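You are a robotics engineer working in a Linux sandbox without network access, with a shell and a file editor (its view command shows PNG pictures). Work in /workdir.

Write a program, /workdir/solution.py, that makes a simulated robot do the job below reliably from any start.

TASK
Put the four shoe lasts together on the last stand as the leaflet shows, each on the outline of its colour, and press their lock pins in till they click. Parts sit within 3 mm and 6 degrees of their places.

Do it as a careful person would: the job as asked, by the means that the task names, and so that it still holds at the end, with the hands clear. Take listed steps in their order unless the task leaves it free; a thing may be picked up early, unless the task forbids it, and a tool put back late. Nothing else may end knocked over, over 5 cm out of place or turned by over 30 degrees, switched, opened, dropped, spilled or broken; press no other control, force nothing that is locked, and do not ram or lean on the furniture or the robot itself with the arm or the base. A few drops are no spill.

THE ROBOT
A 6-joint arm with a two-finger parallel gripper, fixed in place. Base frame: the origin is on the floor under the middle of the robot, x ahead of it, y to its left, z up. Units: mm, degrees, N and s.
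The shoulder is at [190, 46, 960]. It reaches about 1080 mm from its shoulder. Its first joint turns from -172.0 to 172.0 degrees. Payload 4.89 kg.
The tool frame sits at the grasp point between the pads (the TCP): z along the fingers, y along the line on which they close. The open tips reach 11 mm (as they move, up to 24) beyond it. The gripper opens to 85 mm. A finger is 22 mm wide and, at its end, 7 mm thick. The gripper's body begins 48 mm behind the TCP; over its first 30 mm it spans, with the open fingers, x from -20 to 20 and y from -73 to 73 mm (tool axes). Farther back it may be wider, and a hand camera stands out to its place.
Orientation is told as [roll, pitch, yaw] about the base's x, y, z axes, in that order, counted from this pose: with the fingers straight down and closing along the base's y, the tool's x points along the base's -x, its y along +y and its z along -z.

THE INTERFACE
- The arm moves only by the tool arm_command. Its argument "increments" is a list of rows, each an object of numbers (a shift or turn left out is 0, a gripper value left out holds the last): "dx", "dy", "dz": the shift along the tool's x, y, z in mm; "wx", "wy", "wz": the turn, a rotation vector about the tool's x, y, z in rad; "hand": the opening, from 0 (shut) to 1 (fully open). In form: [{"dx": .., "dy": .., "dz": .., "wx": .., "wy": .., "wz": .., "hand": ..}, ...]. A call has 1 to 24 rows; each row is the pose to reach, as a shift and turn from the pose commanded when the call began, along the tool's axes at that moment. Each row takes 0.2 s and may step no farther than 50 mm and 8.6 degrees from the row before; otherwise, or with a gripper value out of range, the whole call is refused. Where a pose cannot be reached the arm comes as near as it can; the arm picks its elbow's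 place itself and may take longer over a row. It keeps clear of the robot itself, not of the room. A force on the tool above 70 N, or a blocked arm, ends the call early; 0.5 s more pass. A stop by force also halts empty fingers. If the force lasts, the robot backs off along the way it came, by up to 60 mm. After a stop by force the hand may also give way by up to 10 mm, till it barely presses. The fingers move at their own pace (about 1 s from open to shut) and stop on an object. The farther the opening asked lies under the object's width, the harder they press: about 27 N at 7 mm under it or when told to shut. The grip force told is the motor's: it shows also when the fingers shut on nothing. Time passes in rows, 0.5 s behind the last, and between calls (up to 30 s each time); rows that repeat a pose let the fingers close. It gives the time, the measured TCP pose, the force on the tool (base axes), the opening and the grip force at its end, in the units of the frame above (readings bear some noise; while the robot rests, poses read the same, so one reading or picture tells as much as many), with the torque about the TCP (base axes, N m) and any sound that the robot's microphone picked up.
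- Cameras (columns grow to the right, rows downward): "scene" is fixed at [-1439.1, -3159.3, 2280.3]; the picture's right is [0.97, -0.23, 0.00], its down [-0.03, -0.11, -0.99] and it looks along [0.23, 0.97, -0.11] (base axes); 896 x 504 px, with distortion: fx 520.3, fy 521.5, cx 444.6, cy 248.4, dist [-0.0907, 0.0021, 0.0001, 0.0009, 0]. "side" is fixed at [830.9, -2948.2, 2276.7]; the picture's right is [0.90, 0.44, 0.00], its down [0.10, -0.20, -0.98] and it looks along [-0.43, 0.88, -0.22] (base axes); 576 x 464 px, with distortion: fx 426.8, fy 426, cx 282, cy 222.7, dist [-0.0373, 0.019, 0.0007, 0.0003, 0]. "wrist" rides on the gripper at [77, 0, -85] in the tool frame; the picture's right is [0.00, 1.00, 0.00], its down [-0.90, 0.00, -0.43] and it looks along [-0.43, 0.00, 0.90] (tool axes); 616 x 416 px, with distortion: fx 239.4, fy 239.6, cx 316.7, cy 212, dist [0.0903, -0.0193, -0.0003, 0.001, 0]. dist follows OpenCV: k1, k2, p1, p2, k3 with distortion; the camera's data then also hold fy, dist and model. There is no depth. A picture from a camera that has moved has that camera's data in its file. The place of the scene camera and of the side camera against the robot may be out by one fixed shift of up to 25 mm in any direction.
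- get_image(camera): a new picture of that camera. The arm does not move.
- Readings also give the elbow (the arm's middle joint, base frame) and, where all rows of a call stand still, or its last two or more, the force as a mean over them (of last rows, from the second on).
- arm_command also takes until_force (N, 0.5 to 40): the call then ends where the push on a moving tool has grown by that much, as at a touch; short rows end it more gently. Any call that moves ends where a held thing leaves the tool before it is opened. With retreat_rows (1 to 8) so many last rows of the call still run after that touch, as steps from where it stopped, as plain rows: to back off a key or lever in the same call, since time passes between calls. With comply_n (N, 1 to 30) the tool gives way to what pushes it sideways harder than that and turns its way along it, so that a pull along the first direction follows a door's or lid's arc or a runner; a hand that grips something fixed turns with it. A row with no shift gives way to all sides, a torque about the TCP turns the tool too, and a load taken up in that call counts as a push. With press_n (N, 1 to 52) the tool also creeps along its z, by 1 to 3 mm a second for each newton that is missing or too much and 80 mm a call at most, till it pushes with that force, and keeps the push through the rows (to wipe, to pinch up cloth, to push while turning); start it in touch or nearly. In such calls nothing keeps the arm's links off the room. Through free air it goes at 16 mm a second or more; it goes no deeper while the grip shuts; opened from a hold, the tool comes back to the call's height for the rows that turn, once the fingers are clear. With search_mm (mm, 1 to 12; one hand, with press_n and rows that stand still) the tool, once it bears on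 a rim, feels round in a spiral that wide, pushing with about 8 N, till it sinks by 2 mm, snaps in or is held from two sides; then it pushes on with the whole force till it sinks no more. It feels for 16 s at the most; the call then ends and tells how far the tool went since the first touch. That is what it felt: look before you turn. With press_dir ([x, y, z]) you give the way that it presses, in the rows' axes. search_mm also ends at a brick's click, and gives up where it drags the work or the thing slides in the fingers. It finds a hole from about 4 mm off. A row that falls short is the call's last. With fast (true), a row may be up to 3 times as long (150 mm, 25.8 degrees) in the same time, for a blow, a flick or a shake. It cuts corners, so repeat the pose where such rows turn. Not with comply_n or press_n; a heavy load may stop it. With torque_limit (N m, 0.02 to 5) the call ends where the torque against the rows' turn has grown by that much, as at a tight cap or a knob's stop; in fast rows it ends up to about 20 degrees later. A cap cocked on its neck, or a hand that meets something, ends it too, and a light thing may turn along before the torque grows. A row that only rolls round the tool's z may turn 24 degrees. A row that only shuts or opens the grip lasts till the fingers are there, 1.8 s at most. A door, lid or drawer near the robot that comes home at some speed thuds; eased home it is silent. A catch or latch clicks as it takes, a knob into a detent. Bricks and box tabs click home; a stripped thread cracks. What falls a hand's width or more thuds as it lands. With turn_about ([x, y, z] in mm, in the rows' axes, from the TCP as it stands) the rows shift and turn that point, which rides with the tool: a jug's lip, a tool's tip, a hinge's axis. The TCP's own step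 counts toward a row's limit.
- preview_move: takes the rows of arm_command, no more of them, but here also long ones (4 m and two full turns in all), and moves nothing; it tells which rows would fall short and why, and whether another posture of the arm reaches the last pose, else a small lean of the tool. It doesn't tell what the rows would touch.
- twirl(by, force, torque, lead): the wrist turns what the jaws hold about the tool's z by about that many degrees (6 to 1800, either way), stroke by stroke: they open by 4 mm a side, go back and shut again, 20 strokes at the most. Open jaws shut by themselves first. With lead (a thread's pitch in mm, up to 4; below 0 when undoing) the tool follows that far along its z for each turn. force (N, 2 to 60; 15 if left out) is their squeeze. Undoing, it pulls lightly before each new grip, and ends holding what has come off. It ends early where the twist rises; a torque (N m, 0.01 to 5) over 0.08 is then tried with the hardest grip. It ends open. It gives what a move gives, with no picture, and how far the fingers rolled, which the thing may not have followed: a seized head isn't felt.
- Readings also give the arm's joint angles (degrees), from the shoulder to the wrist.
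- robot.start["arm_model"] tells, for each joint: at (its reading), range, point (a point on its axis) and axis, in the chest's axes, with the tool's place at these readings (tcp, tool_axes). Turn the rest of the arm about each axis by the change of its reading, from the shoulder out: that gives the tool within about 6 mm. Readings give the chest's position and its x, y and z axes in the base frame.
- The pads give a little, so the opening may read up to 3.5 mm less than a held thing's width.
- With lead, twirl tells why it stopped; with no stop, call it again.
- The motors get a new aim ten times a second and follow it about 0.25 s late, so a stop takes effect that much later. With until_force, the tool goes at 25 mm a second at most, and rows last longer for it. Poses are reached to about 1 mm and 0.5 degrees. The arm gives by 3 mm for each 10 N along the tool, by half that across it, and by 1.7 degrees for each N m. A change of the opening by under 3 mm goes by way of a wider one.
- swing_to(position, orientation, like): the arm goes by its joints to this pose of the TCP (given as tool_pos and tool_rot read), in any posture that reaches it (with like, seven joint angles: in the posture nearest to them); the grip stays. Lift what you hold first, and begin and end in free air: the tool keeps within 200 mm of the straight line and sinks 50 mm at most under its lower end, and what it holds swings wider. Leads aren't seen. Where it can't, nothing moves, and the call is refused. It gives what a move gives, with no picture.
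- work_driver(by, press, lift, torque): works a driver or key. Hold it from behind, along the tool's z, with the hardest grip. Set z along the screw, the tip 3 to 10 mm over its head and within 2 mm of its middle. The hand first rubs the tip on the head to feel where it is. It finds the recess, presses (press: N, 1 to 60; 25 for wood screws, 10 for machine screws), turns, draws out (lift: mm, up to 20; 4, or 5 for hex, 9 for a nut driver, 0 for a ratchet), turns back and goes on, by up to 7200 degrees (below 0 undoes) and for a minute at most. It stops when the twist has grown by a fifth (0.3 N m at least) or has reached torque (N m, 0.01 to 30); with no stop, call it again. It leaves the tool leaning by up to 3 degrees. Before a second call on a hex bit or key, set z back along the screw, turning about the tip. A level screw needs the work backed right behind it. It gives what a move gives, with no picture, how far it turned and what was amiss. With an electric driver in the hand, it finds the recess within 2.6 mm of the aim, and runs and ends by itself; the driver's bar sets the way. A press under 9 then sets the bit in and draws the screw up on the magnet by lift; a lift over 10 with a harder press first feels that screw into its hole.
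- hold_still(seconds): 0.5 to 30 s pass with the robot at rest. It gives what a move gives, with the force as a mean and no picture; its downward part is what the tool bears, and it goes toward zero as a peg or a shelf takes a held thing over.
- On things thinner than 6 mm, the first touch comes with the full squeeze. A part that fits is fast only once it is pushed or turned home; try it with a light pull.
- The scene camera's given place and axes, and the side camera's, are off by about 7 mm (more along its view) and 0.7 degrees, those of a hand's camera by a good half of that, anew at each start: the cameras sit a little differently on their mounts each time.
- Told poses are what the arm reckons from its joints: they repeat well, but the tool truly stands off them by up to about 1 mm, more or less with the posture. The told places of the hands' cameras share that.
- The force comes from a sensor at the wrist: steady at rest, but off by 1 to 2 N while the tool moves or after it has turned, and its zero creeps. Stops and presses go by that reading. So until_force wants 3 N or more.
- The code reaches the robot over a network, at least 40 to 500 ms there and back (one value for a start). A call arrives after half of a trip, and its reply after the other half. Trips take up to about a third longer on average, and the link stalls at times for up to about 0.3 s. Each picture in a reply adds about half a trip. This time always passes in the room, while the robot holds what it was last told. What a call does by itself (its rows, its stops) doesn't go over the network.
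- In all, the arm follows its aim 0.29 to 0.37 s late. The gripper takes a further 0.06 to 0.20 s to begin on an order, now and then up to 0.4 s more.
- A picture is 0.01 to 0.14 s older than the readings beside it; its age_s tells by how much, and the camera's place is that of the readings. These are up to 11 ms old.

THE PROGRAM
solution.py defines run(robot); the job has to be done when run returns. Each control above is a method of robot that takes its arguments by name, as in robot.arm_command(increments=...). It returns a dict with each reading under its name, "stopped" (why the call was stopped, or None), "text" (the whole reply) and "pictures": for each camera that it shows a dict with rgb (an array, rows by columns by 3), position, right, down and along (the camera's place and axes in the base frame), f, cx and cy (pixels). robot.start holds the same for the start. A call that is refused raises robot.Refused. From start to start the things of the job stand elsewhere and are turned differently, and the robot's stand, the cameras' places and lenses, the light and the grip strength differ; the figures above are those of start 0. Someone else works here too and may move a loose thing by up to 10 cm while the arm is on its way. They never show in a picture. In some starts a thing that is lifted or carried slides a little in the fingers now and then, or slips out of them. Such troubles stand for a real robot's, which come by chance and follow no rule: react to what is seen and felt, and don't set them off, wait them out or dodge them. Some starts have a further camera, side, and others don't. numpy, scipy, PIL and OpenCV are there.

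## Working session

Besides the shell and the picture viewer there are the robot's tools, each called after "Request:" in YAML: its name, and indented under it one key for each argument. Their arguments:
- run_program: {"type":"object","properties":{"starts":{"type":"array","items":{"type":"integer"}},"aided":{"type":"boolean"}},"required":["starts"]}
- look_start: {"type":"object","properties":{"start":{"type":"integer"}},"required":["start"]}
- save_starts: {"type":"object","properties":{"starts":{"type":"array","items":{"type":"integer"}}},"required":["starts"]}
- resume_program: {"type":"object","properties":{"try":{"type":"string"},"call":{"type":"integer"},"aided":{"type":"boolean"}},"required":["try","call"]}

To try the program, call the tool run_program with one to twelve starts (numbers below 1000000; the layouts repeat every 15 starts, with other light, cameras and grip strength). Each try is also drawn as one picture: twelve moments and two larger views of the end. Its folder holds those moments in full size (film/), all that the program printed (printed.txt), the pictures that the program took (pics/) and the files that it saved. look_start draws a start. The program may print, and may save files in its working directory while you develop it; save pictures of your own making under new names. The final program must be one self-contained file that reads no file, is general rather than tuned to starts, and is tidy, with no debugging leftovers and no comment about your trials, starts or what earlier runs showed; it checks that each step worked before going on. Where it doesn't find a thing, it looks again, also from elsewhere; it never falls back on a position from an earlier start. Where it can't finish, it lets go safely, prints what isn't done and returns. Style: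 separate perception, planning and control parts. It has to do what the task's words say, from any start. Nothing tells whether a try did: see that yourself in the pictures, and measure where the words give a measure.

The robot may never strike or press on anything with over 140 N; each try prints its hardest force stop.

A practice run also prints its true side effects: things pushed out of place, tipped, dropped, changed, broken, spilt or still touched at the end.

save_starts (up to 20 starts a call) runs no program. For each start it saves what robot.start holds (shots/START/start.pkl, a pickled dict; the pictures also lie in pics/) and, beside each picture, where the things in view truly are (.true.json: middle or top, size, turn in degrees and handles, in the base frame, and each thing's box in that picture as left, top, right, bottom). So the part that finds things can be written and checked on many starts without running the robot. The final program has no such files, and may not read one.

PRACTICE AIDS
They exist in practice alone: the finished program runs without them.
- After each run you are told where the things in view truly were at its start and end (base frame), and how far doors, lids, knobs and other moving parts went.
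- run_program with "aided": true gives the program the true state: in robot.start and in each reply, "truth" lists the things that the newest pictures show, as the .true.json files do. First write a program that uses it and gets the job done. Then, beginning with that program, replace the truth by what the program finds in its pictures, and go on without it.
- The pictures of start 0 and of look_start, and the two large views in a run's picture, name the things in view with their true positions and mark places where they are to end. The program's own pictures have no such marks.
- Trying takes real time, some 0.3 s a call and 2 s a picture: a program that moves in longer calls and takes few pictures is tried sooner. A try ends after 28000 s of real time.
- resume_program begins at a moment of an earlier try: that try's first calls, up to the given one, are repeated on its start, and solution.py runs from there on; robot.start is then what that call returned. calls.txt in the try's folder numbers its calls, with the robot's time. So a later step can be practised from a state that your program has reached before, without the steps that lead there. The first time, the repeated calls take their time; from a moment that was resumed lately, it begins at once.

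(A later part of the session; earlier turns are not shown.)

Request:
run_program:
  starts: [413,414,415,416,417,418,419,420,421,422]
  aided: false

```text
start 413: the program ran to its end; ended at 725 s after 381 calls; force stops 0; side effects: none; picture: runs/030_start413/film.png
truly, at the start (base frame, mm): green last heel middle [789.0, 507.0, 774.0], turned -47.0 degrees; green last forepart middle [889.0, -87.0, 751.0], turned -89.0 degrees; green instep block middle [895.0, 275.0, 763.0], turned 112.0 degrees; yellow last heel middle [667.0, -280.0, 774.0], turned -128.0 degrees; yellow last forepart middle [695.0, 296.0, 751.0], turned 104.0 degrees; yellow instep block middle [1001.0, -320.0, 763.0], turned 112.0 degrees; blue last heel middle [698.0, 197.0, 774.0], turned 171.0 degrees; blue last forepart middle [683.0, -422.0, 751.0], turned -147.0 degrees; blue instep block middle [809.0, 350.0, 763.0], turned 103.0 degrees; orange last heel middle [587.0, -236.0, 774.0], turned -22.0 degrees; orange last forepart middle [541.0, 201.0, 751.0], turned -170.0 degrees; orange instep block middle [799.0, -372.0, 763.0], turned -67.0 degrees; lock pin middle [528.0, -14.0, 755.0], turned 111.0 degrees; lock pin middle [518.0, -136.0, 755.0], turned -22.0 degrees; lock pin middle [730.0, -286.0, 755.0], turned 128.0 degrees; lock pin middle [601.0, 113.0, 755.0], turned -168.0 degrees
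truly, at the end (base frame, mm): green last heel middle [786.0, 97.0, 786.0], turned 180.0 degrees; green last forepart middle [722.0, 97.0, 763.0], turned -180.0 degrees; green instep block middle [736.0, 97.0, 797.0], turned 180.0 degrees; yellow last heel middle [786.0, 9.0, 786.0], turned -179.0 degrees; yellow last forepart middle [719.0, 8.0, 763.0], turned -180.0 degrees; yellow instep block middle [733.0, 9.0, 797.0], turned -180.0 degrees; blue last heel middle [787.0, -79.0, 786.0], turned 180.0 degrees; blue last forepart middle [715.0, -80.0, 763.0], turned -180.0 degrees; blue instep block middle [731.0, -79.0, 797.0], turned -180.0 degrees; orange last heel middle [788.0, -167.0, 786.0], turned -180.0 degrees; orange last forepart middle [713.0, -167.0, 763.0], turned -180.0 degrees; orange instep block middle [729.0, -167.0, 797.0], turned 180.0 degrees; lock pin middle [782.0, 9.0, 815.0], turned 110.0 degrees; lock pin middle [782.0, -79.0, 815.0], turned -22.0 degrees; lock pin middle [782.0, -167.0, 815.0], turned 132.0 degrees; lock pin middle [782.0, 97.0, 815.0], turned -166.0 degrees
Done: four lasts are together on their outlines, and their pins have clicked.

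start 414: the program ran to its end; ended at 1174 s after 596 calls; force stops 0; side effects: none; picture: runs/030_start414/film.png
truly, at the start (base frame, mm): green last heel middle [815.0, 230.0, 774.0], turned -130.0 degrees; green last forepart middle [899.0, -329.0, 751.0], turned -51.0 degrees; green instep block middle [723.0, 222.0, 763.0], turned 65.0 degrees; yellow last heel middle [868.0, -96.0, 774.0], turned -101.0 degrees; yellow last forepart middle [852.0, 57.0, 751.0], turned -90.0 degrees; yellow instep block middle [765.0, -455.0, 763.0], turned 153.0 degrees; blue last heel middle [693.0, 505.0, 774.0], turned -80.0 degrees; blue last forepart middle [589.0, -440.0, 751.0], turned 179.0 degrees; blue instep block middle [802.0, 326.0, 763.0], turned -173.0 degrees; orange last heel middle [649.0, -346.0, 774.0], turned -11.0 degrees; orange last forepart middle [597.0, 201.0, 751.0], turned 15.0 degrees; orange instep block middle [876.0, -449.0, 763.0], turned -2.0 degrees; lock pin middle [567.0, -36.0, 755.0], turned 106.0 degrees; lock pin middle [550.0, -191.0, 755.0], turned 27.0 degrees; lock pin middle [776.0, -295.0, 755.0], turned -51.0 degrees; lock pin middle [604.0, -231.0, 755.0], turned 151.0 degrees
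truly, at the end (base frame, mm): green last heel middle [785.0, 97.0, 786.0], turned 180.0 degrees; green last forepart middle [722.0, 97.0, 763.0], turned 180.0 degrees; green instep block middle [736.0, 97.0, 797.0], turned 180.0 degrees; yellow last heel middle [786.0, 9.0, 786.0], turned -180.0 degrees; yellow last forepart middle [719.0, 8.0, 763.0], turned -180.0 degrees; yellow instep block middle [733.0, 9.0, 797.0], turned 180.0 degrees; blue last heel middle [787.0, -79.0, 786.0], turned -179.0 degrees; blue last forepart middle [715.0, -79.0, 763.0], turned 180.0 degrees; blue instep block middle [732.0, -80.0, 797.0], turned -179.0 degrees; orange last heel middle [788.0, -167.0, 786.0], turned 180.0 degrees; orange last forepart middle [713.0, -167.0, 763.0], turned -180.0 degrees; orange instep block middle [729.0, -167.0, 797.0], turned 180.0 degrees; lock pin middle [782.0, -79.0, 815.0], turned 107.0 degrees; lock pin middle [782.0, 97.0, 815.0], turned 73.0 degrees; lock pin middle [782.0, -167.0, 815.0], turned -52.0 degrees; lock pin middle [782.0, 9.0, 815.0], turned -164.0 degrees
Trying again: the orange heel slipped out of the fingers.
Trying again: the yellow forepart slipped out of the fingers.
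Trying again: the yellow forepart slipped out of the fingers.
Trying again: the yellow forepart slipped out of the fingers.
Trying again: the blue instep slipped out of the fingers.
Trying again: the orange instep has slid far in the fingers.
Done: four lasts are together on their outlines, and their pins have clicked.

start 415: the program ran to its end; ended at 807 s after 397 calls; force stops 0; side effects: none; picture: runs/030_start415/film.png
truly, at the start (base frame, mm): green last heel middle [754.0, 247.0, 774.0], turned 75.0 degrees; green last forepart middle [696.0, -443.0, 751.0], turned 145.0 degrees; green instep block middle [769.0, 164.0, 763.0], turned -94.0 degrees; yellow last heel middle [772.0, -708.0, 774.0], turned 9.0 degrees; yellow last forepart middle [524.0, 148.0, 751.0], turned -72.0 degrees; yellow instep block middle [863.0, -574.0, 763.0], turned 94.0 degrees; blue last heel middle [792.0, -22.0, 774.0], turned -41.0 degrees; blue last forepart middle [714.0, -556.0, 751.0], turned 6.0 degrees; blue instep block middle [646.0, 43.0, 763.0], turned -180.0 degrees; orange last heel middle [796.0, -385.0, 774.0], turned -86.0 degrees; orange last forepart middle [855.0, 160.0, 751.0], turned 85.0 degrees; orange instep block middle [989.0, -548.0, 763.0], turned -32.0 degrees; lock pin middle [549.0, -342.0, 755.0], turned 82.0 degrees; lock pin middle [770.0, 46.0, 755.0], turned -136.0 degrees; lock pin middle [542.0, -524.0, 755.0], turned 44.0 degrees; lock pin middle [813.0, -200.0, 755.0], turned -118.0 degrees
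truly, at the end (base frame, mm): green last heel middle [735.0, -52.0, 786.0], turned 180.0 degrees; green last forepart middle [671.0, -53.0, 763.0], turned -180.0 degrees; green instep block middle [685.0, -52.0, 797.0], turned 180.0 degrees; yellow last heel middle [736.0, -140.0, 786.0], turned 180.0 degrees; yellow last forepart middle [669.0, -141.0, 763.0], turned -180.0 degrees; yellow instep block middle [684.0, -140.0, 797.0], turned -180.0 degrees; blue last heel middle [737.0, -229.0, 786.0], turned 180.0 degrees; blue last forepart middle [666.0, -228.0, 763.0], turned 179.0 degrees; blue instep block middle [681.0, -229.0, 797.0], turned 180.0 degrees; orange last heel middle [739.0, -317.0, 786.0], turned -180.0 degrees; orange last forepart middle [662.0, -317.0, 763.0], turned 180.0 degrees; orange instep block middle [680.0, -317.0, 797.0], turned -180.0 degrees; lock pin middle [732.0, -317.0, 815.0], turned 81.0 degrees; lock pin middle [732.0, -52.0, 815.0], turned -134.0 degrees; lock pin middle [732.0, -140.0, 815.0], turned 90.0 degrees; lock pin middle [732.0, -229.0, 815.0], turned -115.0 degrees
Done: four lasts are together on their outlines, and their pins have clicked.

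start 416: the program ran to its end; ended at 762 s after 377 calls; force stops 0; side effects: none; picture: runs/030_start416/film.png
truly, at the start (base frame, mm): green last heel middle [915.0, 131.0, 774.0], turned -64.0 degrees; green last forepart middle [907.0, -126.0, 751.0], turned 77.0 degrees; green instep block middle [657.0, 30.0, 763.0], turned -37.0 degrees; yellow last heel middle [909.0, -445.0, 774.0], turned 112.0 degrees; yellow last forepart middle [641.0, 322.0, 751.0], turned -151.0 degrees; yellow instep block middle [756.0, -590.0, 763.0], turned 173.0 degrees; blue last heel middle [888.0, 54.0, 774.0], turned -69.0 degrees; blue last forepart middle [702.0, -463.0, 751.0], turned 150.0 degrees; blue instep block middle [938.0, 226.0, 763.0], turned -97.0 degrees; orange last heel middle [828.0, -423.0, 774.0], turned 13.0 degrees; orange last forepart middle [739.0, 171.0, 751.0], turned -153.0 degrees; orange instep block middle [961.0, -563.0, 763.0], turned -47.0 degrees; lock pin middle [613.0, 144.0, 755.0], turned 26.0 degrees; lock pin middle [578.0, 71.0, 755.0], turned -159.0 degrees; lock pin middle [655.0, -185.0, 755.0], turned -31.0 degrees; pin block middle [620.0, -135.0, 749.0], turned -90.0 degrees
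truly, at the end (base frame, mm): green last heel middle [835.0, -2.0, 786.0], turned -180.0 degrees; green last forepart middle [772.0, -3.0, 763.0], turned -180.0 degrees; green instep block middle [786.0, -3.0, 797.0], turned -180.0 degrees; yellow last heel middle [836.0, -91.0, 786.0], turned -180.0 degrees; yellow last forepart middle [769.0, -91.0, 763.0], turned -180.0 degrees; yellow instep block middle [783.0, -91.0, 797.0], turned 180.0 degrees; blue last heel middle [837.0, -179.0, 786.0], turned 180.0 degrees; blue last forepart middle [766.0, -179.0, 763.0], turned 180.0 degrees; blue instep block middle [781.0, -179.0, 797.0], turned -180.0 degrees; orange last heel middle [838.0, -267.0, 786.0], turned -180.0 degrees; orange last forepart middle [763.0, -268.0, 763.0], turned -180.0 degrees; orange instep block middle [779.0, -267.0, 797.0], turned 180.0 degrees; lock pin middle [832.0, -91.0, 815.0], turned 26.0 degrees; lock pin middle [832.0, -2.0, 815.0], turned -159.0 degrees; lock pin middle [832.0, -267.0, 815.0], turned -177.0 degrees; lock pin middle [832.0, -179.0, 815.0], turned -34.0 degrees
Done: four lasts are together on their outlines, and their pins have clicked.

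start 417: the program ran to its end; ended at 893 s after 421 calls; force stops 0; side effects: none; picture: runs/030_start417/film.png
truly, at the start (base frame, mm): green last heel middle [523.0, 240.0, 774.0], turned -53.0 degrees; green last forepart middle [952.0, -467.0, 751.0], turned 78.0 degrees; green instep block middle [823.0, 278.0, 763.0], turned -174.0 degrees; yellow last heel middle [748.0, -406.0, 774.0], turned 87.0 degrees; yellow last forepart middle [738.0, 422.0, 751.0], turned 180.0 degrees; yellow instep block middle [716.0, -324.0, 763.0], turned 58.0 degrees; blue last heel middle [542.0, 322.0, 774.0], turned 40.0 degrees; blue last forepart middle [613.0, -509.0, 751.0], turned -98.0 degrees; blue instep block middle [725.0, 163.0, 763.0], turned 143.0 degrees; orange last heel middle [510.0, -372.0, 774.0], turned -116.0 degrees; orange last forepart middle [538.0, 141.0, 751.0], turned 4.0 degrees; orange instep block middle [715.0, -518.0, 763.0], turned 44.0 degrees; lock pin middle [511.0, -297.0, 755.0], turned 99.0 degrees; lock pin middle [576.0, -271.0, 755.0], turned -21.0 degrees; lock pin middle [629.0, -403.0, 755.0], turned -107.0 degrees; lock pin middle [803.0, -266.0, 755.0], turned 76.0 degrees
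truly, at the end (base frame, mm): green last heel middle [735.0, 47.0, 786.0], turned -180.0 degrees; green last forepart middle [671.0, 47.0, 763.0], turned -180.0 degrees; green instep block middle [685.0, 48.0, 797.0], turned 180.0 degrees; yellow last heel middle [736.0, -41.0, 786.0], turned -180.0 degrees; yellow last forepart middle [668.0, -41.0, 763.0], turned 180.0 degrees; yellow instep block middle [684.0, -41.0, 797.0], turned -180.0 degrees; blue last heel middle [738.0, -129.0, 786.0], turned 180.0 degrees; blue last forepart middle [665.0, -129.0, 763.0], turned -180.0 degrees; blue instep block middle [681.0, -129.0, 797.0], turned 179.0 degrees; orange last heel middle [738.0, -216.0, 786.0], turned -180.0 degrees; orange last forepart middle [663.0, -217.0, 763.0], turned 180.0 degrees; orange instep block middle [679.0, -217.0, 797.0], turned -180.0 degrees; lock pin middle [732.0, -41.0, 815.0], turned 145.0 degrees; lock pin middle [732.0, -129.0, 815.0], turned -18.0 degrees; lock pin middle [732.0, 47.0, 815.0], turned -61.0 degrees; lock pin middle [732.0, -216.0, 815.0], turned 77.0 degrees
Trying again: the green heel slipped out of the fingers.
Trying again: the grip on the blue heel is not as planned.
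Done: four lasts are together on their outlines, and their pins have clicked.

start 418: the program ran to its end; ended at 1048 s after 505 calls; force stops 0; side effects: none; picture: runs/030_start418/film.png
truly, at the start (base frame, mm): green last heel middle [800.0, 420.0, 774.0], turned 101.0 degrees; green last forepart middle [612.0, -270.0, 751.0], turned 112.0 degrees; green instep block middle [1016.0, 195.0, 763.0], turned -73.0 degrees; yellow last heel middle [953.0, -289.0, 774.0], turned 56.0 degrees; yellow last forepart middle [931.0, 384.0, 751.0], turned 176.0 degrees; yellow instep block middle [804.0, -351.0, 763.0], turned 89.0 degrees; blue last heel middle [815.0, 166.0, 774.0], turned -163.0 degrees; blue last forepart middle [656.0, -469.0, 751.0], turned 154.0 degrees; blue instep block middle [926.0, -19.0, 763.0], turned 121.0 degrees; orange last heel middle [593.0, -373.0, 774.0], turned 68.0 degrees; orange last forepart middle [652.0, 163.0, 751.0], turned 44.0 degrees; orange instep block middle [912.0, -508.0, 763.0], turned 98.0 degrees; lock pin middle [799.0, 248.0, 755.0], turned -99.0 degrees; lock pin middle [753.0, 167.0, 755.0], turned -24.0 degrees; lock pin middle [563.0, -160.0, 755.0], turned 79.0 degrees; lock pin middle [875.0, -129.0, 755.0], turned -95.0 degrees
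truly, at the end (base frame, mm): green last heel middle [835.0, 47.0, 786.0], turned -180.0 degrees; green last forepart middle [772.0, 47.0, 763.0], turned -180.0 degrees; green instep block middle [786.0, 47.0, 797.0], turned -180.0 degrees; yellow last heel middle [836.0, -41.0, 786.0], turned -179.0 degrees; yellow last forepart middle [768.0, -42.0, 763.0], turned 180.0 degrees; yellow instep block middle [783.0, -42.0, 797.0], turned -179.0 degrees; blue last heel middle [837.0, -129.0, 786.0], turned 180.0 degrees; blue last forepart middle [766.0, -129.0, 763.0], turned 180.0 degrees; blue instep block middle [781.0, -129.0, 797.0], turned 180.0 degrees; orange last heel middle [839.0, -217.0, 786.0], turned -180.0 degrees; orange last forepart middle [763.0, -218.0, 763.0], turned -180.0 degrees; orange instep block middle [779.0, -218.0, 797.0], turned -179.0 degrees; lock pin middle [832.0, -41.0, 815.0], turned -99.0 degrees; lock pin middle [832.0, 47.0, 815.0], turned -27.0 degrees; lock pin middle [832.0, -129.0, 815.0], turned 78.0 degrees; lock pin middle [832.0, -217.0, 815.0], turned -137.0 degrees
Trying again: the green instep cannot be put down as it is held.
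Done: four lasts are together on their outlines, and their pins have clicked.

start 419: the program ran to its end; ended at 1608 s after 617 calls; force stops 0; side effects: none; picture: runs/030_start419/film.png
truly, at the start (base frame, mm): green last heel middle [697.0, 221.0, 774.0], turned -49.0 degrees; green last forepart middle [703.0, -677.0, 751.0], turned -170.0 degrees; green instep block middle [880.0, 156.0, 763.0], turned -85.0 degrees; yellow last heel middle [661.0, -435.0, 774.0], turned -70.0 degrees; yellow last forepart middle [537.0, 183.0, 751.0], turned 161.0 degrees; yellow instep block middle [655.0, -524.0, 763.0], turned 44.0 degrees; blue last heel middle [834.0, 70.0, 774.0], turned 111.0 degrees; blue last forepart middle [541.0, -563.0, 751.0], turned -108.0 degrees; blue instep block middle [745.0, 130.0, 763.0], turned -14.0 degrees; orange last heel middle [801.0, -365.0, 774.0], turned -166.0 degrees; orange last forepart middle [700.0, 401.0, 751.0], turned -34.0 degrees; orange instep block middle [907.0, -507.0, 763.0], turned 178.0 degrees; lock pin middle [510.0, 40.0, 755.0], turned -176.0 degrees; lock pin middle [784.0, -246.0, 755.0], turned 61.0 degrees; lock pin middle [658.0, 65.0, 755.0], turned -11.0 degrees; lock pin middle [830.0, -83.0, 755.0], turned 81.0 degrees
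truly, at the end (base frame, mm): green last heel middle [735.0, -3.0, 786.0], turned -180.0 degrees; green last forepart middle [671.0, -3.0, 763.0], turned 180.0 degrees; green instep block middle [685.0, -2.0, 797.0], turned 180.0 degrees; yellow last heel middle [736.0, -91.0, 786.0], turned -180.0 degrees; yellow last forepart middle [669.0, -91.0, 763.0], turned 180.0 degrees; yellow instep block middle [684.0, -91.0, 797.0], turned 180.0 degrees; blue last heel middle [737.0, -179.0, 786.0], turned -179.0 degrees; blue last forepart middle [666.0, -179.0, 763.0], turned 180.0 degrees; blue instep block middle [682.0, -180.0, 797.0], turned -179.0 degrees; orange last heel middle [738.0, -267.0, 786.0], turned 180.0 degrees; orange last forepart middle [662.0, -267.0, 763.0], turned 179.0 degrees; orange instep block middle [679.0, -267.0, 797.0], turned 180.0 degrees; lock pin middle [732.0, -179.0, 815.0], turned -22.0 degrees; lock pin middle [732.0, -267.0, 815.0], turned 12.0 degrees; lock pin middle [732.0, -3.0, 815.0], turned -59.0 degrees; lock pin middle [732.0, -91.0, 815.0], turned 122.0 degrees
Trying again: the orange heel cannot be put down as it is held.
Trying again: the blue heel slipped out of the fingers.
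Trying again: the blue forepart slipped out of the fingers.
Trying again: the green forepart slipped out of the fingers.
Trying again: the grip on the lock pin is not as planned.
Done: four lasts are together on their outlines, and their pins have clicked.

start 420: the program ran to its end; ended at 971 s after 481 calls; force stops 0; side effects: none; picture: runs/030_start420/film.png
truly, at the start (base frame, mm): green last heel middle [885.0, 289.0, 774.0], turned 178.0 degrees; green last forepart middle [594.0, -535.0, 751.0], turned 121.0 degrees; green instep block middle [805.0, 154.0, 763.0], turned -59.0 degrees; yellow last heel middle [799.0, -341.0, 774.0], turned 138.0 degrees; yellow last forepart middle [681.0, 216.0, 751.0], turned -90.0 degrees; yellow instep block middle [519.0, -346.0, 763.0], turned -148.0 degrees; blue last heel middle [510.0, 345.0, 774.0], turned 143.0 degrees; blue last forepart middle [739.0, -486.0, 751.0], turned -19.0 degrees; blue instep block middle [777.0, 246.0, 763.0], turned -16.0 degrees; orange last heel middle [604.0, -350.0, 774.0], turned 100.0 degrees; orange last forepart middle [535.0, 168.0, 751.0], turned -173.0 degrees; orange instep block middle [919.0, -506.0, 763.0], turned -118.0 degrees; lock pin middle [693.0, -274.0, 755.0], turned -80.0 degrees; lock pin middle [801.0, -168.0, 755.0], turned 163.0 degrees; pin block middle [520.0, -85.0, 749.0], turned -90.0 degrees
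truly, at the end (base frame, mm): green last heel middle [735.0, 47.0, 786.0], turned -180.0 degrees; green last forepart middle [672.0, 46.0, 763.0], turned -180.0 degrees; green instep block middle [685.0, 46.0, 797.0], turned -179.0 degrees; yellow last heel middle [736.0, -41.0, 786.0], turned 180.0 degrees; yellow last forepart middle [669.0, -41.0, 763.0], turned 180.0 degrees; yellow instep block middle [684.0, -41.0, 797.0], turned 180.0 degrees; blue last heel middle [737.0, -129.0, 786.0], turned 180.0 degrees; blue last forepart middle [665.0, -130.0, 763.0], turned 180.0 degrees; blue instep block middle [681.0, -129.0, 797.0], turned -180.0 degrees; orange last heel middle [738.0, -217.0, 786.0], turned -180.0 degrees; orange last forepart middle [663.0, -217.0, 763.0], turned 180.0 degrees; orange instep block middle [679.0, -217.0, 797.0], turned 180.0 degrees; lock pin middle [732.0, -41.0, 815.0], turned -111.0 degrees; lock pin middle [732.0, 47.0, 815.0], turned 19.0 degrees; lock pin middle [732.0, -129.0, 815.0], turned 160.0 degrees; lock pin middle [732.0, -217.0, 815.0], turned -102.0 degrees
Trying again: the orange instep cannot be put down as it is held.
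Done: four lasts are together on their outlines, and their pins have clicked.

start 421: the program ran to its end; ended at 828 s after 401 calls; force stops 0; side effects: none; picture: runs/030_start421/film.png
truly, at the start (base frame, mm): green last heel middle [592.0, 277.0, 774.0], turned 151.0 degrees; green last forepart middle [369.0, -461.0, 751.0], turned 109.0 degrees; green instep block middle [734.0, 365.0, 763.0], turned 159.0 degrees; yellow last heel middle [685.0, -214.0, 774.0], turned 155.0 degrees; yellow last forepart middle [431.0, 152.0, 751.0], turned 133.0 degrees; yellow instep block middle [544.0, -372.0, 763.0], turned -176.0 degrees; blue last heel middle [678.0, -92.0, 774.0], turned -153.0 degrees; blue last forepart middle [486.0, -477.0, 751.0], turned 19.0 degrees; blue instep block middle [453.0, 298.0, 763.0], turned -118.0 degrees; orange last heel middle [842.0, -358.0, 774.0], turned 149.0 degrees; orange last forepart middle [584.0, 158.0, 751.0], turned -77.0 degrees; orange instep block middle [550.0, -616.0, 763.0], turned -11.0 degrees; lock pin middle [344.0, -375.0, 755.0], turned -5.0 degrees; lock pin middle [420.0, -228.0, 755.0], turned 26.0 degrees; lock pin middle [317.0, -116.0, 755.0], turned -33.0 degrees; lock pin middle [582.0, -437.0, 755.0], turned 8.0 degrees
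truly, at the end (base frame, mm): green last heel middle [585.0, -3.0, 786.0], turned 180.0 degrees; green last forepart middle [522.0, -3.0, 763.0], turned 179.0 degrees; green instep block middle [535.0, -3.0, 797.0], turned 180.0 degrees; yellow last heel middle [586.0, -91.0, 786.0], turned -180.0 degrees; yellow last forepart middle [518.0, -91.0, 763.0], turned 180.0 degrees; yellow instep block middle [533.0, -92.0, 797.0], turned -180.0 degrees; blue last heel middle [587.0, -179.0, 786.0], turned -180.0 degrees; blue last forepart middle [515.0, -180.0, 763.0], turned -180.0 degrees; blue instep block middle [531.0, -179.0, 797.0], turned 180.0 degrees; orange last heel middle [589.0, -267.0, 786.0], turned -180.0 degrees; orange last forepart middle [513.0, -268.0, 763.0], turned -180.0 degrees; orange instep block middle [529.0, -267.0, 797.0], turned 179.0 degrees; lock pin middle [582.0, -179.0, 815.0], turned 39.0 degrees; lock pin middle [582.0, -267.0, 815.0], turned 26.0 degrees; lock pin middle [582.0, -3.0, 815.0], turned 14.0 degrees; lock pin middle [582.0, -91.0, 815.0], turned 53.0 degrees
Trying again: the grip on the green forepart is not as planned.
Done: four lasts are together on their outlines, and their pins have clicked.

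start 422: the program ran to its end; ended at 924 s after 417 calls; force stops 0; side effects: none; picture: runs/030_start422/film.png
truly, at the start (base frame, mm): green last heel middle [885.0, -8.0, 774.0], turned -32.0 degrees; green last forepart middle [620.0, -387.0, 751.0], turned -9.0 degrees; green instep block middle [583.0, 298.0, 763.0], turned 159.0 degrees; yellow last heel middle [740.0, -374.0, 774.0], turned 165.0 degrees; yellow last forepart middle [973.0, 200.0, 751.0], turned -76.0 degrees; yellow instep block middle [876.0, -203.0, 763.0], turned 106.0 degrees; blue last heel middle [817.0, 225.0, 774.0], turned 72.0 degrees; blue last forepart middle [570.0, -539.0, 751.0], turned 151.0 degrees; blue instep block middle [704.0, 264.0, 763.0], turned 77.0 degrees; orange last heel middle [851.0, -117.0, 774.0], turned 13.0 degrees; orange last forepart middle [627.0, 104.0, 751.0], turned -16.0 degrees; orange instep block middle [725.0, -634.0, 763.0], turned -67.0 degrees; lock pin middle [800.0, 95.0, 755.0], turned -49.0 degrees; lock pin middle [523.0, -453.0, 755.0], turned 134.0 degrees; lock pin middle [520.0, -164.0, 755.0], turned -179.0 degrees; lock pin middle [671.0, -327.0, 755.0], turned -173.0 degrees
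truly, at the end (base frame, mm): green last heel middle [785.0, -3.0, 786.0], turned -180.0 degrees; green last forepart middle [721.0, -3.0, 763.0], turned 180.0 degrees; green instep block middle [735.0, -3.0, 797.0], turned -180.0 degrees; yellow last heel middle [786.0, -91.0, 786.0], turned 180.0 degrees; yellow last forepart middle [718.0, -91.0, 763.0], turned 180.0 degrees; yellow instep block middle [733.0, -90.0, 797.0], turned 179.0 degrees; blue last heel middle [787.0, -178.0, 786.0], turned -180.0 degrees; blue last forepart middle [716.0, -179.0, 763.0], turned 180.0 degrees; blue instep block middle [732.0, -179.0, 797.0], turned -180.0 degrees; orange last heel middle [788.0, -267.0, 786.0], turned 180.0 degrees; orange last forepart middle [713.0, -267.0, 763.0], turned 180.0 degrees; orange instep block middle [729.0, -266.0, 797.0], turned 179.0 degrees; lock pin middle [782.0, -3.0, 815.0], turned -48.0 degrees; lock pin middle [782.0, -91.0, 815.0], turned -179.0 degrees; lock pin middle [782.0, -179.0, 815.0], turned 176.0 degrees; lock pin middle [782.0, -267.0, 815.0], turned -175.0 degrees
Trying again: the fingers met something at the blue forepart.
Done: four lasts are together on their outlines, and their pins have clicked.
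```

```bash
cd /workdir/dev; python ev.py 315 90 112; python ev.py 313 78 110; for s in 313 315; do grep -B22 -A7 "cannot be put" ../runs/027_start$s/log.txt | grep -E "MOVE|grip<grip|put_aside" | cut -c1-170| sed 's/  */ /g'; done; python - <<'E'
import cv2
im=cv2.imread('/workdir/runs/030_start419/film.png'); 
import glob,os
fs=sorted(glob.glob('/workdir/runs/030_start419/pics/*_wrist.png'),key=lambda f:int(os.path.basename(f).split('_')[0]))
import numpy as np
cv2.imwrite('/workdir/m.png',np.hstack([cv2.imread(f) for f in fs[-3:-1]]))
E
```

```text
91:PARK oi(-211,407,3 t0 l20) slid slid slid lose oi[-14,10,15 t7/13] "it is held." 99:U16 _p/36 99:FIT oi 107:U16 _p/36 
107:FIT _p(-104,-36,10 t0 l0) press _p -0.4 109:FIT _p(-86,83,10 t0 l0) press _p -0.3 111:FIT _p(141,350,10 t0 l0) 
80:PARK gi(-197,-292,3 t0 l20) slid lose gi[-11,-1,14 t8/6] "it is held." 86:U16 _p/89 86:FIT gi 91:PARK oi(-100,438,3 t0 l30) slid 
95:FIT oi 103:U16 _p/89 103:FIT _p(62,-252,10 t0 l0) press _p -0.6 105:FIT _p(251,76,10 t0 l0) press _p -0.3 107:FIT _p(16,-332,10 t0 l0) press _p -0.4 
109:FIT _p(166,-400,0 t90 l44) 
MOVE park gi [-197.2 -292.1 2.9] tilt 0 cost 10.4 lean 20 width 26.3 gap 58 axis [-0.9 -0.5 -0. ] tip [ 2.3 1.7 36.3]
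 grip<grip<park<carry_out t604 [-189.1 -300.5 48.1] short [-0.2 0.1 1.4 -0.2 -0.5 0.1] F [0.4 0.6 2.6] gap 28.1 26.7 
 carry<put_aside<carry_out t614 [ 143.8 -526.8 116.9] short [ 0.4 0.6 0.1 0. -0.1 -0. ] F [ 0.1 0.3 -0.8] gap 25.7 26.8 
 lower<put_aside<carry_out t618 [ 143.7 -526.9 56.7] short [ 0.1 0.1 9.9 -0.1 -0.1 -0. ] F [ 0. -0.5 1.2] gap 25.7 26.5 row 16: the force on the tool changed 
 grip<put_aside<carry_out<advance t620 [ 143.7 -526.9 56.7] short [-0. -0. 0. -0. 0.1 0. ] F [-0.3 -0.6 0.7] gap 85.3 0.1 
 withdraw<put_aside<carry_out t622 [ 144.5 -526.4 137. ] short [-0.8 -0.5 0.3 0. -0. 0. ] F [-0.1 0. 0.2] gap 85.3 0.0 
 grip<grip<park<carry_out t626 [-212.3 391.9 48.3] short [ 0.1 -0.3 1.9 -0.3 0.2 -0. ] F [-0.4 -0.1 2. ] gap 29.6 31.8 
 carry<put_aside<carry_out t641 [ 7.3 298.6 116.9] short [-0.2 -0.2 0.2 0.2 -0. 0.1] F [-0.2 0.1 -0.9] gap 25.7 32.0 
 lower<put_aside<carry_out t644 [ 6.9 299.1 61.7] short [ 0.4 -0.4 15. -0.3 0.2 -0. ] F [-0.6 0.5 0. ] gap 24.5 32.1 row 14: the force on the tool changed 
 grip<put_aside<carry_out<advance t646 [ 7.2 299.1 62.4] short [-0.3 -0. 0.7 0.2 -0.1 0. ] F [-0.1 -0.2 -0.4] gap 84.8 0.0 
 withdraw<put_aside<carry_out t648 [ 7.2 299.2 142.2] short [ 0. -0.1 -0.2 -0. 0. 0. ] F [ 0.2 -0.1 -0.8] gap 84.8 0.0 
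```

View /workdir/m.png

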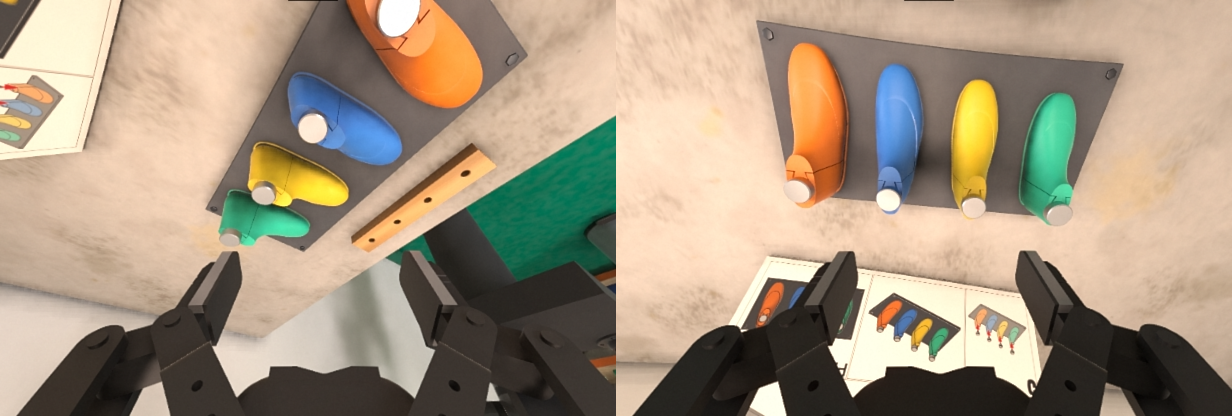

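Request:
run_program:
  starts: [423,424,425,426,427]
  aided: false

```text
start 423: the program ran to its end; ended at 733 s after 368 calls; force stops 0; side effects: none; picture: runs/031_start423/film.png
truly, at the start (base frame, mm): green last heel middle [768.0, 50.0, 774.0], turned 12.0 degrees; green last forepart middle [339.0, -637.0, 751.0], turned -87.0 degrees; green instep block middle [864.0, -111.0, 763.0], turned -65.0 degrees; yellow last heel middle [536.0, -741.0, 774.0], turned -130.0 degrees; yellow last forepart middle [588.0, -59.0, 751.0], turned -148.0 degrees; yellow instep block middle [578.0, -661.0, 763.0], turned 150.0 degrees; blue last heel middle [895.0, -2.0, 774.0], turned -177.0 degrees; blue last forepart middle [278.0, -476.0, 751.0], turned 54.0 degrees; blue instep block middle [991.0, -122.0, 763.0], turned 52.0 degrees; orange last heel middle [438.0, -579.0, 774.0], turned -95.0 degrees; orange last forepart middle [734.0, -130.0, 751.0], turned -69.0 degrees; orange instep block middle [214.0, -684.0, 763.0], turned -127.0 degrees; lock pin middle [309.0, -334.0, 755.0], turned 50.0 degrees; lock pin middle [388.0, -196.0, 755.0], turned -37.0 degrees; lock pin middle [331.0, -398.0, 755.0], turned 36.0 degrees; lock pin middle [495.0, -232.0, 755.0], turned -8.0 degrees
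truly, at the end (base frame, mm): green last heel middle [694.0, -275.0, 786.0], turned 135.0 degrees; green last forepart middle [650.0, -230.0, 763.0], turned 135.0 degrees; green instep block middle [659.0, -239.0, 797.0], turned 135.0 degrees; yellow last heel middle [633.0, -338.0, 786.0], turned 135.0 degrees; yellow last forepart middle [585.0, -290.0, 763.0], turned 135.0 degrees; yellow instep block middle [596.0, -301.0, 797.0], turned 135.0 degrees; blue last heel middle [572.0, -400.0, 786.0], turned 135.0 degrees; blue last forepart middle [521.0, -350.0, 763.0], turned 135.0 degrees; blue instep block middle [532.0, -361.0, 797.0], turned 136.0 degrees; orange last heel middle [510.0, -464.0, 786.0], turned 135.0 degrees; orange last forepart middle [456.0, -411.0, 763.0], turned 135.0 degrees; orange instep block middle [468.0, -422.0, 797.0], turned 135.0 degrees; lock pin middle [692.0, -272.0, 815.0], turned 92.0 degrees; lock pin middle [568.0, -396.0, 815.0], turned -41.0 degrees; lock pin middle [505.0, -459.0, 815.0], turned 37.0 degrees; lock pin middle [630.0, -335.0, 815.0], turned -17.0 degrees
Done: four lasts are together on their outlines, and their pins have clicked.

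start 424: the program ran to its end; ended at 911 s after 416 calls; force stops 0; side effects: none; picture: runs/031_start424/film.png
truly, at the start (base frame, mm): green last heel middle [844.0, 233.0, 774.0], turned -86.0 degrees; green last forepart middle [749.0, -279.0, 751.0], turned -141.0 degrees; green instep block middle [879.0, 127.0, 763.0], turned 81.0 degrees; yellow last heel middle [552.0, -241.0, 774.0], turned 66.0 degrees; yellow last forepart middle [943.0, 429.0, 751.0], turned 88.0 degrees; yellow instep block middle [809.0, -462.0, 763.0], turned -45.0 degrees; blue last heel middle [552.0, 451.0, 774.0], turned 106.0 degrees; blue last forepart middle [669.0, -437.0, 751.0], turned -79.0 degrees; blue instep block middle [847.0, 326.0, 763.0], turned 38.0 degrees; orange last heel middle [939.0, -233.0, 774.0], turned -111.0 degrees; orange last forepart middle [632.0, 305.0, 751.0], turned 178.0 degrees; orange instep block middle [1033.0, -254.0, 763.0], turned -119.0 degrees; lock pin middle [630.0, 193.0, 755.0], turned 25.0 degrees; lock pin middle [565.0, 175.0, 755.0], turned -147.0 degrees; lock pin middle [894.0, 40.0, 755.0], turned 137.0 degrees
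truly, at the end (base frame, mm): green last heel middle [785.0, 147.0, 786.0], turned -180.0 degrees; green last forepart middle [722.0, 146.0, 763.0], turned -180.0 degrees; green instep block middle [736.0, 147.0, 797.0], turned -180.0 degrees; yellow last heel middle [786.0, 59.0, 786.0], turned 180.0 degrees; yellow last forepart middle [719.0, 58.0, 763.0], turned -180.0 degrees; yellow instep block middle [733.0, 59.0, 797.0], turned 180.0 degrees; blue last heel middle [787.0, -29.0, 786.0], turned 178.0 degrees; blue last forepart middle [716.0, -28.0, 763.0], turned 180.0 degrees; blue instep block middle [731.0, -28.0, 797.0], turned 180.0 degrees; orange last heel middle [788.0, -117.0, 786.0], turned -180.0 degrees; orange last forepart middle [713.0, -117.0, 763.0], turned -180.0 degrees; orange instep block middle [729.0, -117.0, 797.0], turned -180.0 degrees; lock pin middle [782.0, -29.0, 815.0], turned 44.0 degrees; lock pin middle [782.0, 147.0, 815.0], turned 17.0 degrees; lock pin middle [782.0, 59.0, 815.0], turned -150.0 degrees; lock pin middle [782.0, -117.0, 815.0], turned 138.0 degrees
Done: four lasts are together on their outlines, and their pins have clicked.

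start 425: the program ran to its end; ended at 817 s after 414 calls; force stops 0; side effects: none; picture: runs/031_start425/film.png
truly, at the start (base frame, mm): green last heel middle [603.0, 252.0, 774.0], turned -177.0 degrees; green last forepart middle [712.0, -467.0, 751.0], turned 162.0 degrees; green instep block middle [865.0, 204.0, 763.0], turned -135.0 degrees; yellow last heel middle [541.0, -251.0, 774.0], turned 64.0 degrees; yellow last forepart middle [699.0, 171.0, 751.0], turned -171.0 degrees; yellow instep block middle [594.0, -441.0, 763.0], turned -8.0 degrees; blue last heel middle [891.0, 80.0, 774.0], turned 59.0 degrees; blue last forepart middle [616.0, -633.0, 751.0], turned -46.0 degrees; blue instep block middle [925.0, 324.0, 763.0], turned 23.0 degrees; orange last heel middle [671.0, -369.0, 774.0], turned -6.0 degrees; orange last forepart middle [714.0, 406.0, 751.0], turned 144.0 degrees; orange instep block middle [848.0, -382.0, 763.0], turned -27.0 degrees; lock pin middle [782.0, 62.0, 755.0], turned -34.0 degrees; lock pin middle [533.0, 176.0, 755.0], turned -122.0 degrees; lock pin middle [608.0, -124.0, 756.0], turned -5.0 degrees
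truly, at the end (base frame, mm): green last heel middle [785.0, -3.0, 786.0], turned -180.0 degrees; green last forepart middle [721.0, -4.0, 763.0], turned -180.0 degrees; green instep block middle [735.0, -3.0, 797.0], turned -180.0 degrees; yellow last heel middle [786.0, -91.0, 786.0], turned 180.0 degrees; yellow last forepart middle [718.0, -92.0, 763.0], turned 180.0 degrees; yellow instep block middle [733.0, -92.0, 797.0], turned -180.0 degrees; blue last heel middle [787.0, -179.0, 786.0], turned -180.0 degrees; blue last forepart middle [715.0, -180.0, 763.0], turned 180.0 degrees; blue instep block middle [731.0, -179.0, 797.0], turned 180.0 degrees; orange last heel middle [788.0, -267.0, 786.0], turned -180.0 degrees; orange last forepart middle [712.0, -268.0, 763.0], turned 180.0 degrees; orange instep block middle [729.0, -267.0, 797.0], turned 180.0 degrees; lock pin middle [782.0, -3.0, 815.0], turned 159.0 degrees; lock pin middle [782.0, -267.0, 815.0], turned -83.0 degrees; lock pin middle [782.0, -179.0, 815.0], turned -167.0 degrees; lock pin middle [782.0, -91.0, 815.0], turned -4.0 degrees
Trying again: the grip on the green forepart is not as planned.
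Done: four lasts are together on their outlines, and their pins have clicked.

start 426: the program ran to its end; ended at 971 s after 460 calls; force stops 0; side effects: none; picture: runs/031_start426/film.png
truly, at the start (base frame, mm): green last heel middle [758.0, 232.0, 774.0], turned 93.0 degrees; green last forepart middle [808.0, -295.0, 751.0], turned -10.0 degrees; green instep block middle [851.0, 423.0, 763.0], turned -15.0 degrees; yellow last heel middle [801.0, -393.0, 774.0], turned -35.0 degrees; yellow last forepart middle [881.0, 173.0, 751.0], turned 152.0 degrees; yellow instep block middle [542.0, -390.0, 763.0], turned -96.0 degrees; blue last heel middle [685.0, 375.0, 774.0], turned 70.0 degrees; blue last forepart middle [780.0, -574.0, 751.0], turned 44.0 degrees; blue instep block middle [589.0, 374.0, 763.0], turned 90.0 degrees; orange last heel middle [872.0, -157.0, 774.0], turned 172.0 degrees; orange last forepart middle [661.0, 205.0, 751.0], turned -51.0 degrees; orange instep block middle [641.0, -427.0, 763.0], turned 30.0 degrees; lock pin middle [622.0, -327.0, 755.0], turned 22.0 degrees; lock pin middle [622.0, 50.0, 755.0], turned 43.0 degrees; lock pin middle [892.0, -9.0, 755.0], turned -81.0 degrees; lock pin middle [548.0, 64.0, 755.0], turned -40.0 degrees
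truly, at the end (base frame, mm): green last heel middle [785.0, 47.0, 786.0], turned 180.0 degrees; green last forepart middle [722.0, 48.0, 763.0], turned 179.0 degrees; green instep block middle [735.0, 48.0, 797.0], turned 179.0 degrees; yellow last heel middle [786.0, -40.0, 786.0], turned 180.0 degrees; yellow last forepart middle [718.0, -41.0, 763.0], turned -180.0 degrees; yellow instep block middle [733.0, -40.0, 797.0], turned 180.0 degrees; blue last heel middle [787.0, -129.0, 786.0], turned 180.0 degrees; blue last forepart middle [716.0, -128.0, 763.0], turned 179.0 degrees; blue instep block middle [732.0, -128.0, 797.0], turned 179.0 degrees; orange last heel middle [788.0, -216.0, 786.0], turned -180.0 degrees; orange last forepart middle [713.0, -217.0, 763.0], turned 180.0 degrees; orange instep block middle [730.0, -217.0, 797.0], turned -179.0 degrees; lock pin middle [782.0, -216.0, 815.0], turned 19.0 degrees; lock pin middle [782.0, -129.0, 815.0], turned 43.0 degrees; lock pin middle [782.0, -40.0, 815.0], turned -88.0 degrees; lock pin middle [782.0, 47.0, 815.0], turned -42.0 degrees
Trying again: the grip on the green instep is not as planned.
Done: four lasts are together on their outlines, and their pins have clicked.

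start 427: the program ran to its end; ended at 727 s after 389 calls; force stops 0; side effects: none; picture: runs/031_start427/film.png
truly, at the start (base frame, mm): green last heel middle [564.0, 200.0, 774.0], turned -74.0 degrees; green last forepart middle [571.0, -329.0, 751.0], turned -115.0 degrees; green instep block middle [960.0, 126.0, 763.0], turned -50.0 degrees; yellow last heel middle [942.0, -479.0, 774.0], turned -106.0 degrees; yellow last forepart middle [614.0, 357.0, 751.0], turned 41.0 degrees; yellow instep block middle [888.0, -583.0, 763.0], turned -82.0 degrees; blue last heel middle [801.0, 114.0, 774.0], turned -7.0 degrees; blue last forepart middle [655.0, -575.0, 751.0], turned -26.0 degrees; blue instep block middle [767.0, 318.0, 763.0], turned 122.0 degrees; orange last heel middle [706.0, -398.0, 774.0], turned 23.0 degrees; orange last forepart middle [584.0, 66.0, 751.0], turned 125.0 degrees; orange instep block middle [796.0, -502.0, 763.0], turned -9.0 degrees; lock pin middle [869.0, -58.0, 755.0], turned -63.0 degrees; lock pin middle [617.0, -138.0, 755.0], turned -176.0 degrees; lock pin middle [831.0, -396.0, 755.0], turned -93.0 degrees; lock pin middle [602.0, -458.0, 755.0], turned -84.0 degrees
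truly, at the end (base frame, mm): green last heel middle [785.0, -3.0, 786.0], turned 180.0 degrees; green last forepart middle [721.0, -3.0, 763.0], turned 180.0 degrees; green instep block middle [735.0, -3.0, 797.0], turned -180.0 degrees; yellow last heel middle [786.0, -91.0, 786.0], turned 180.0 degrees; yellow last forepart middle [719.0, -91.0, 763.0], turned 180.0 degrees; yellow instep block middle [733.0, -91.0, 797.0], turned -180.0 degrees; blue last heel middle [787.0, -179.0, 786.0], turned 180.0 degrees; blue last forepart middle [716.0, -179.0, 763.0], turned -180.0 degrees; blue instep block middle [731.0, -179.0, 797.0], turned 180.0 degrees; orange last heel middle [788.0, -267.0, 786.0], turned 180.0 degrees; orange last forepart middle [712.0, -267.0, 763.0], turned 180.0 degrees; orange instep block middle [729.0, -267.0, 797.0], turned -180.0 degrees; lock pin middle [782.0, -91.0, 815.0], turned -61.0 degrees; lock pin middle [782.0, -179.0, 815.0], turned -176.0 degrees; lock pin middle [782.0, -267.0, 815.0], turned -92.0 degrees; lock pin middle [782.0, -3.0, 815.0], turned -39.0 degrees
Done: four lasts are together on their outlines, and their pins have clicked.
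```

```bash
cd /workdir; md5sum solution.py dev/final_v2.py; grep -n -i -E "truth|pickle|open\(|imwrite|getcwd|print\(" solution.py
```

```text
330927d0193748c816a0b3a02037c335  solution.py
330927d0193748c816a0b3a02037c335  dev/final_v2.py
2462:                print(f"Trying again: {mishap}.")
2559:        print("Done: four lasts are together on their outlines, and their pins have clicked.")
2562:        print(f"Not done, as {reason}. Still to be fitted: {left}.")
```

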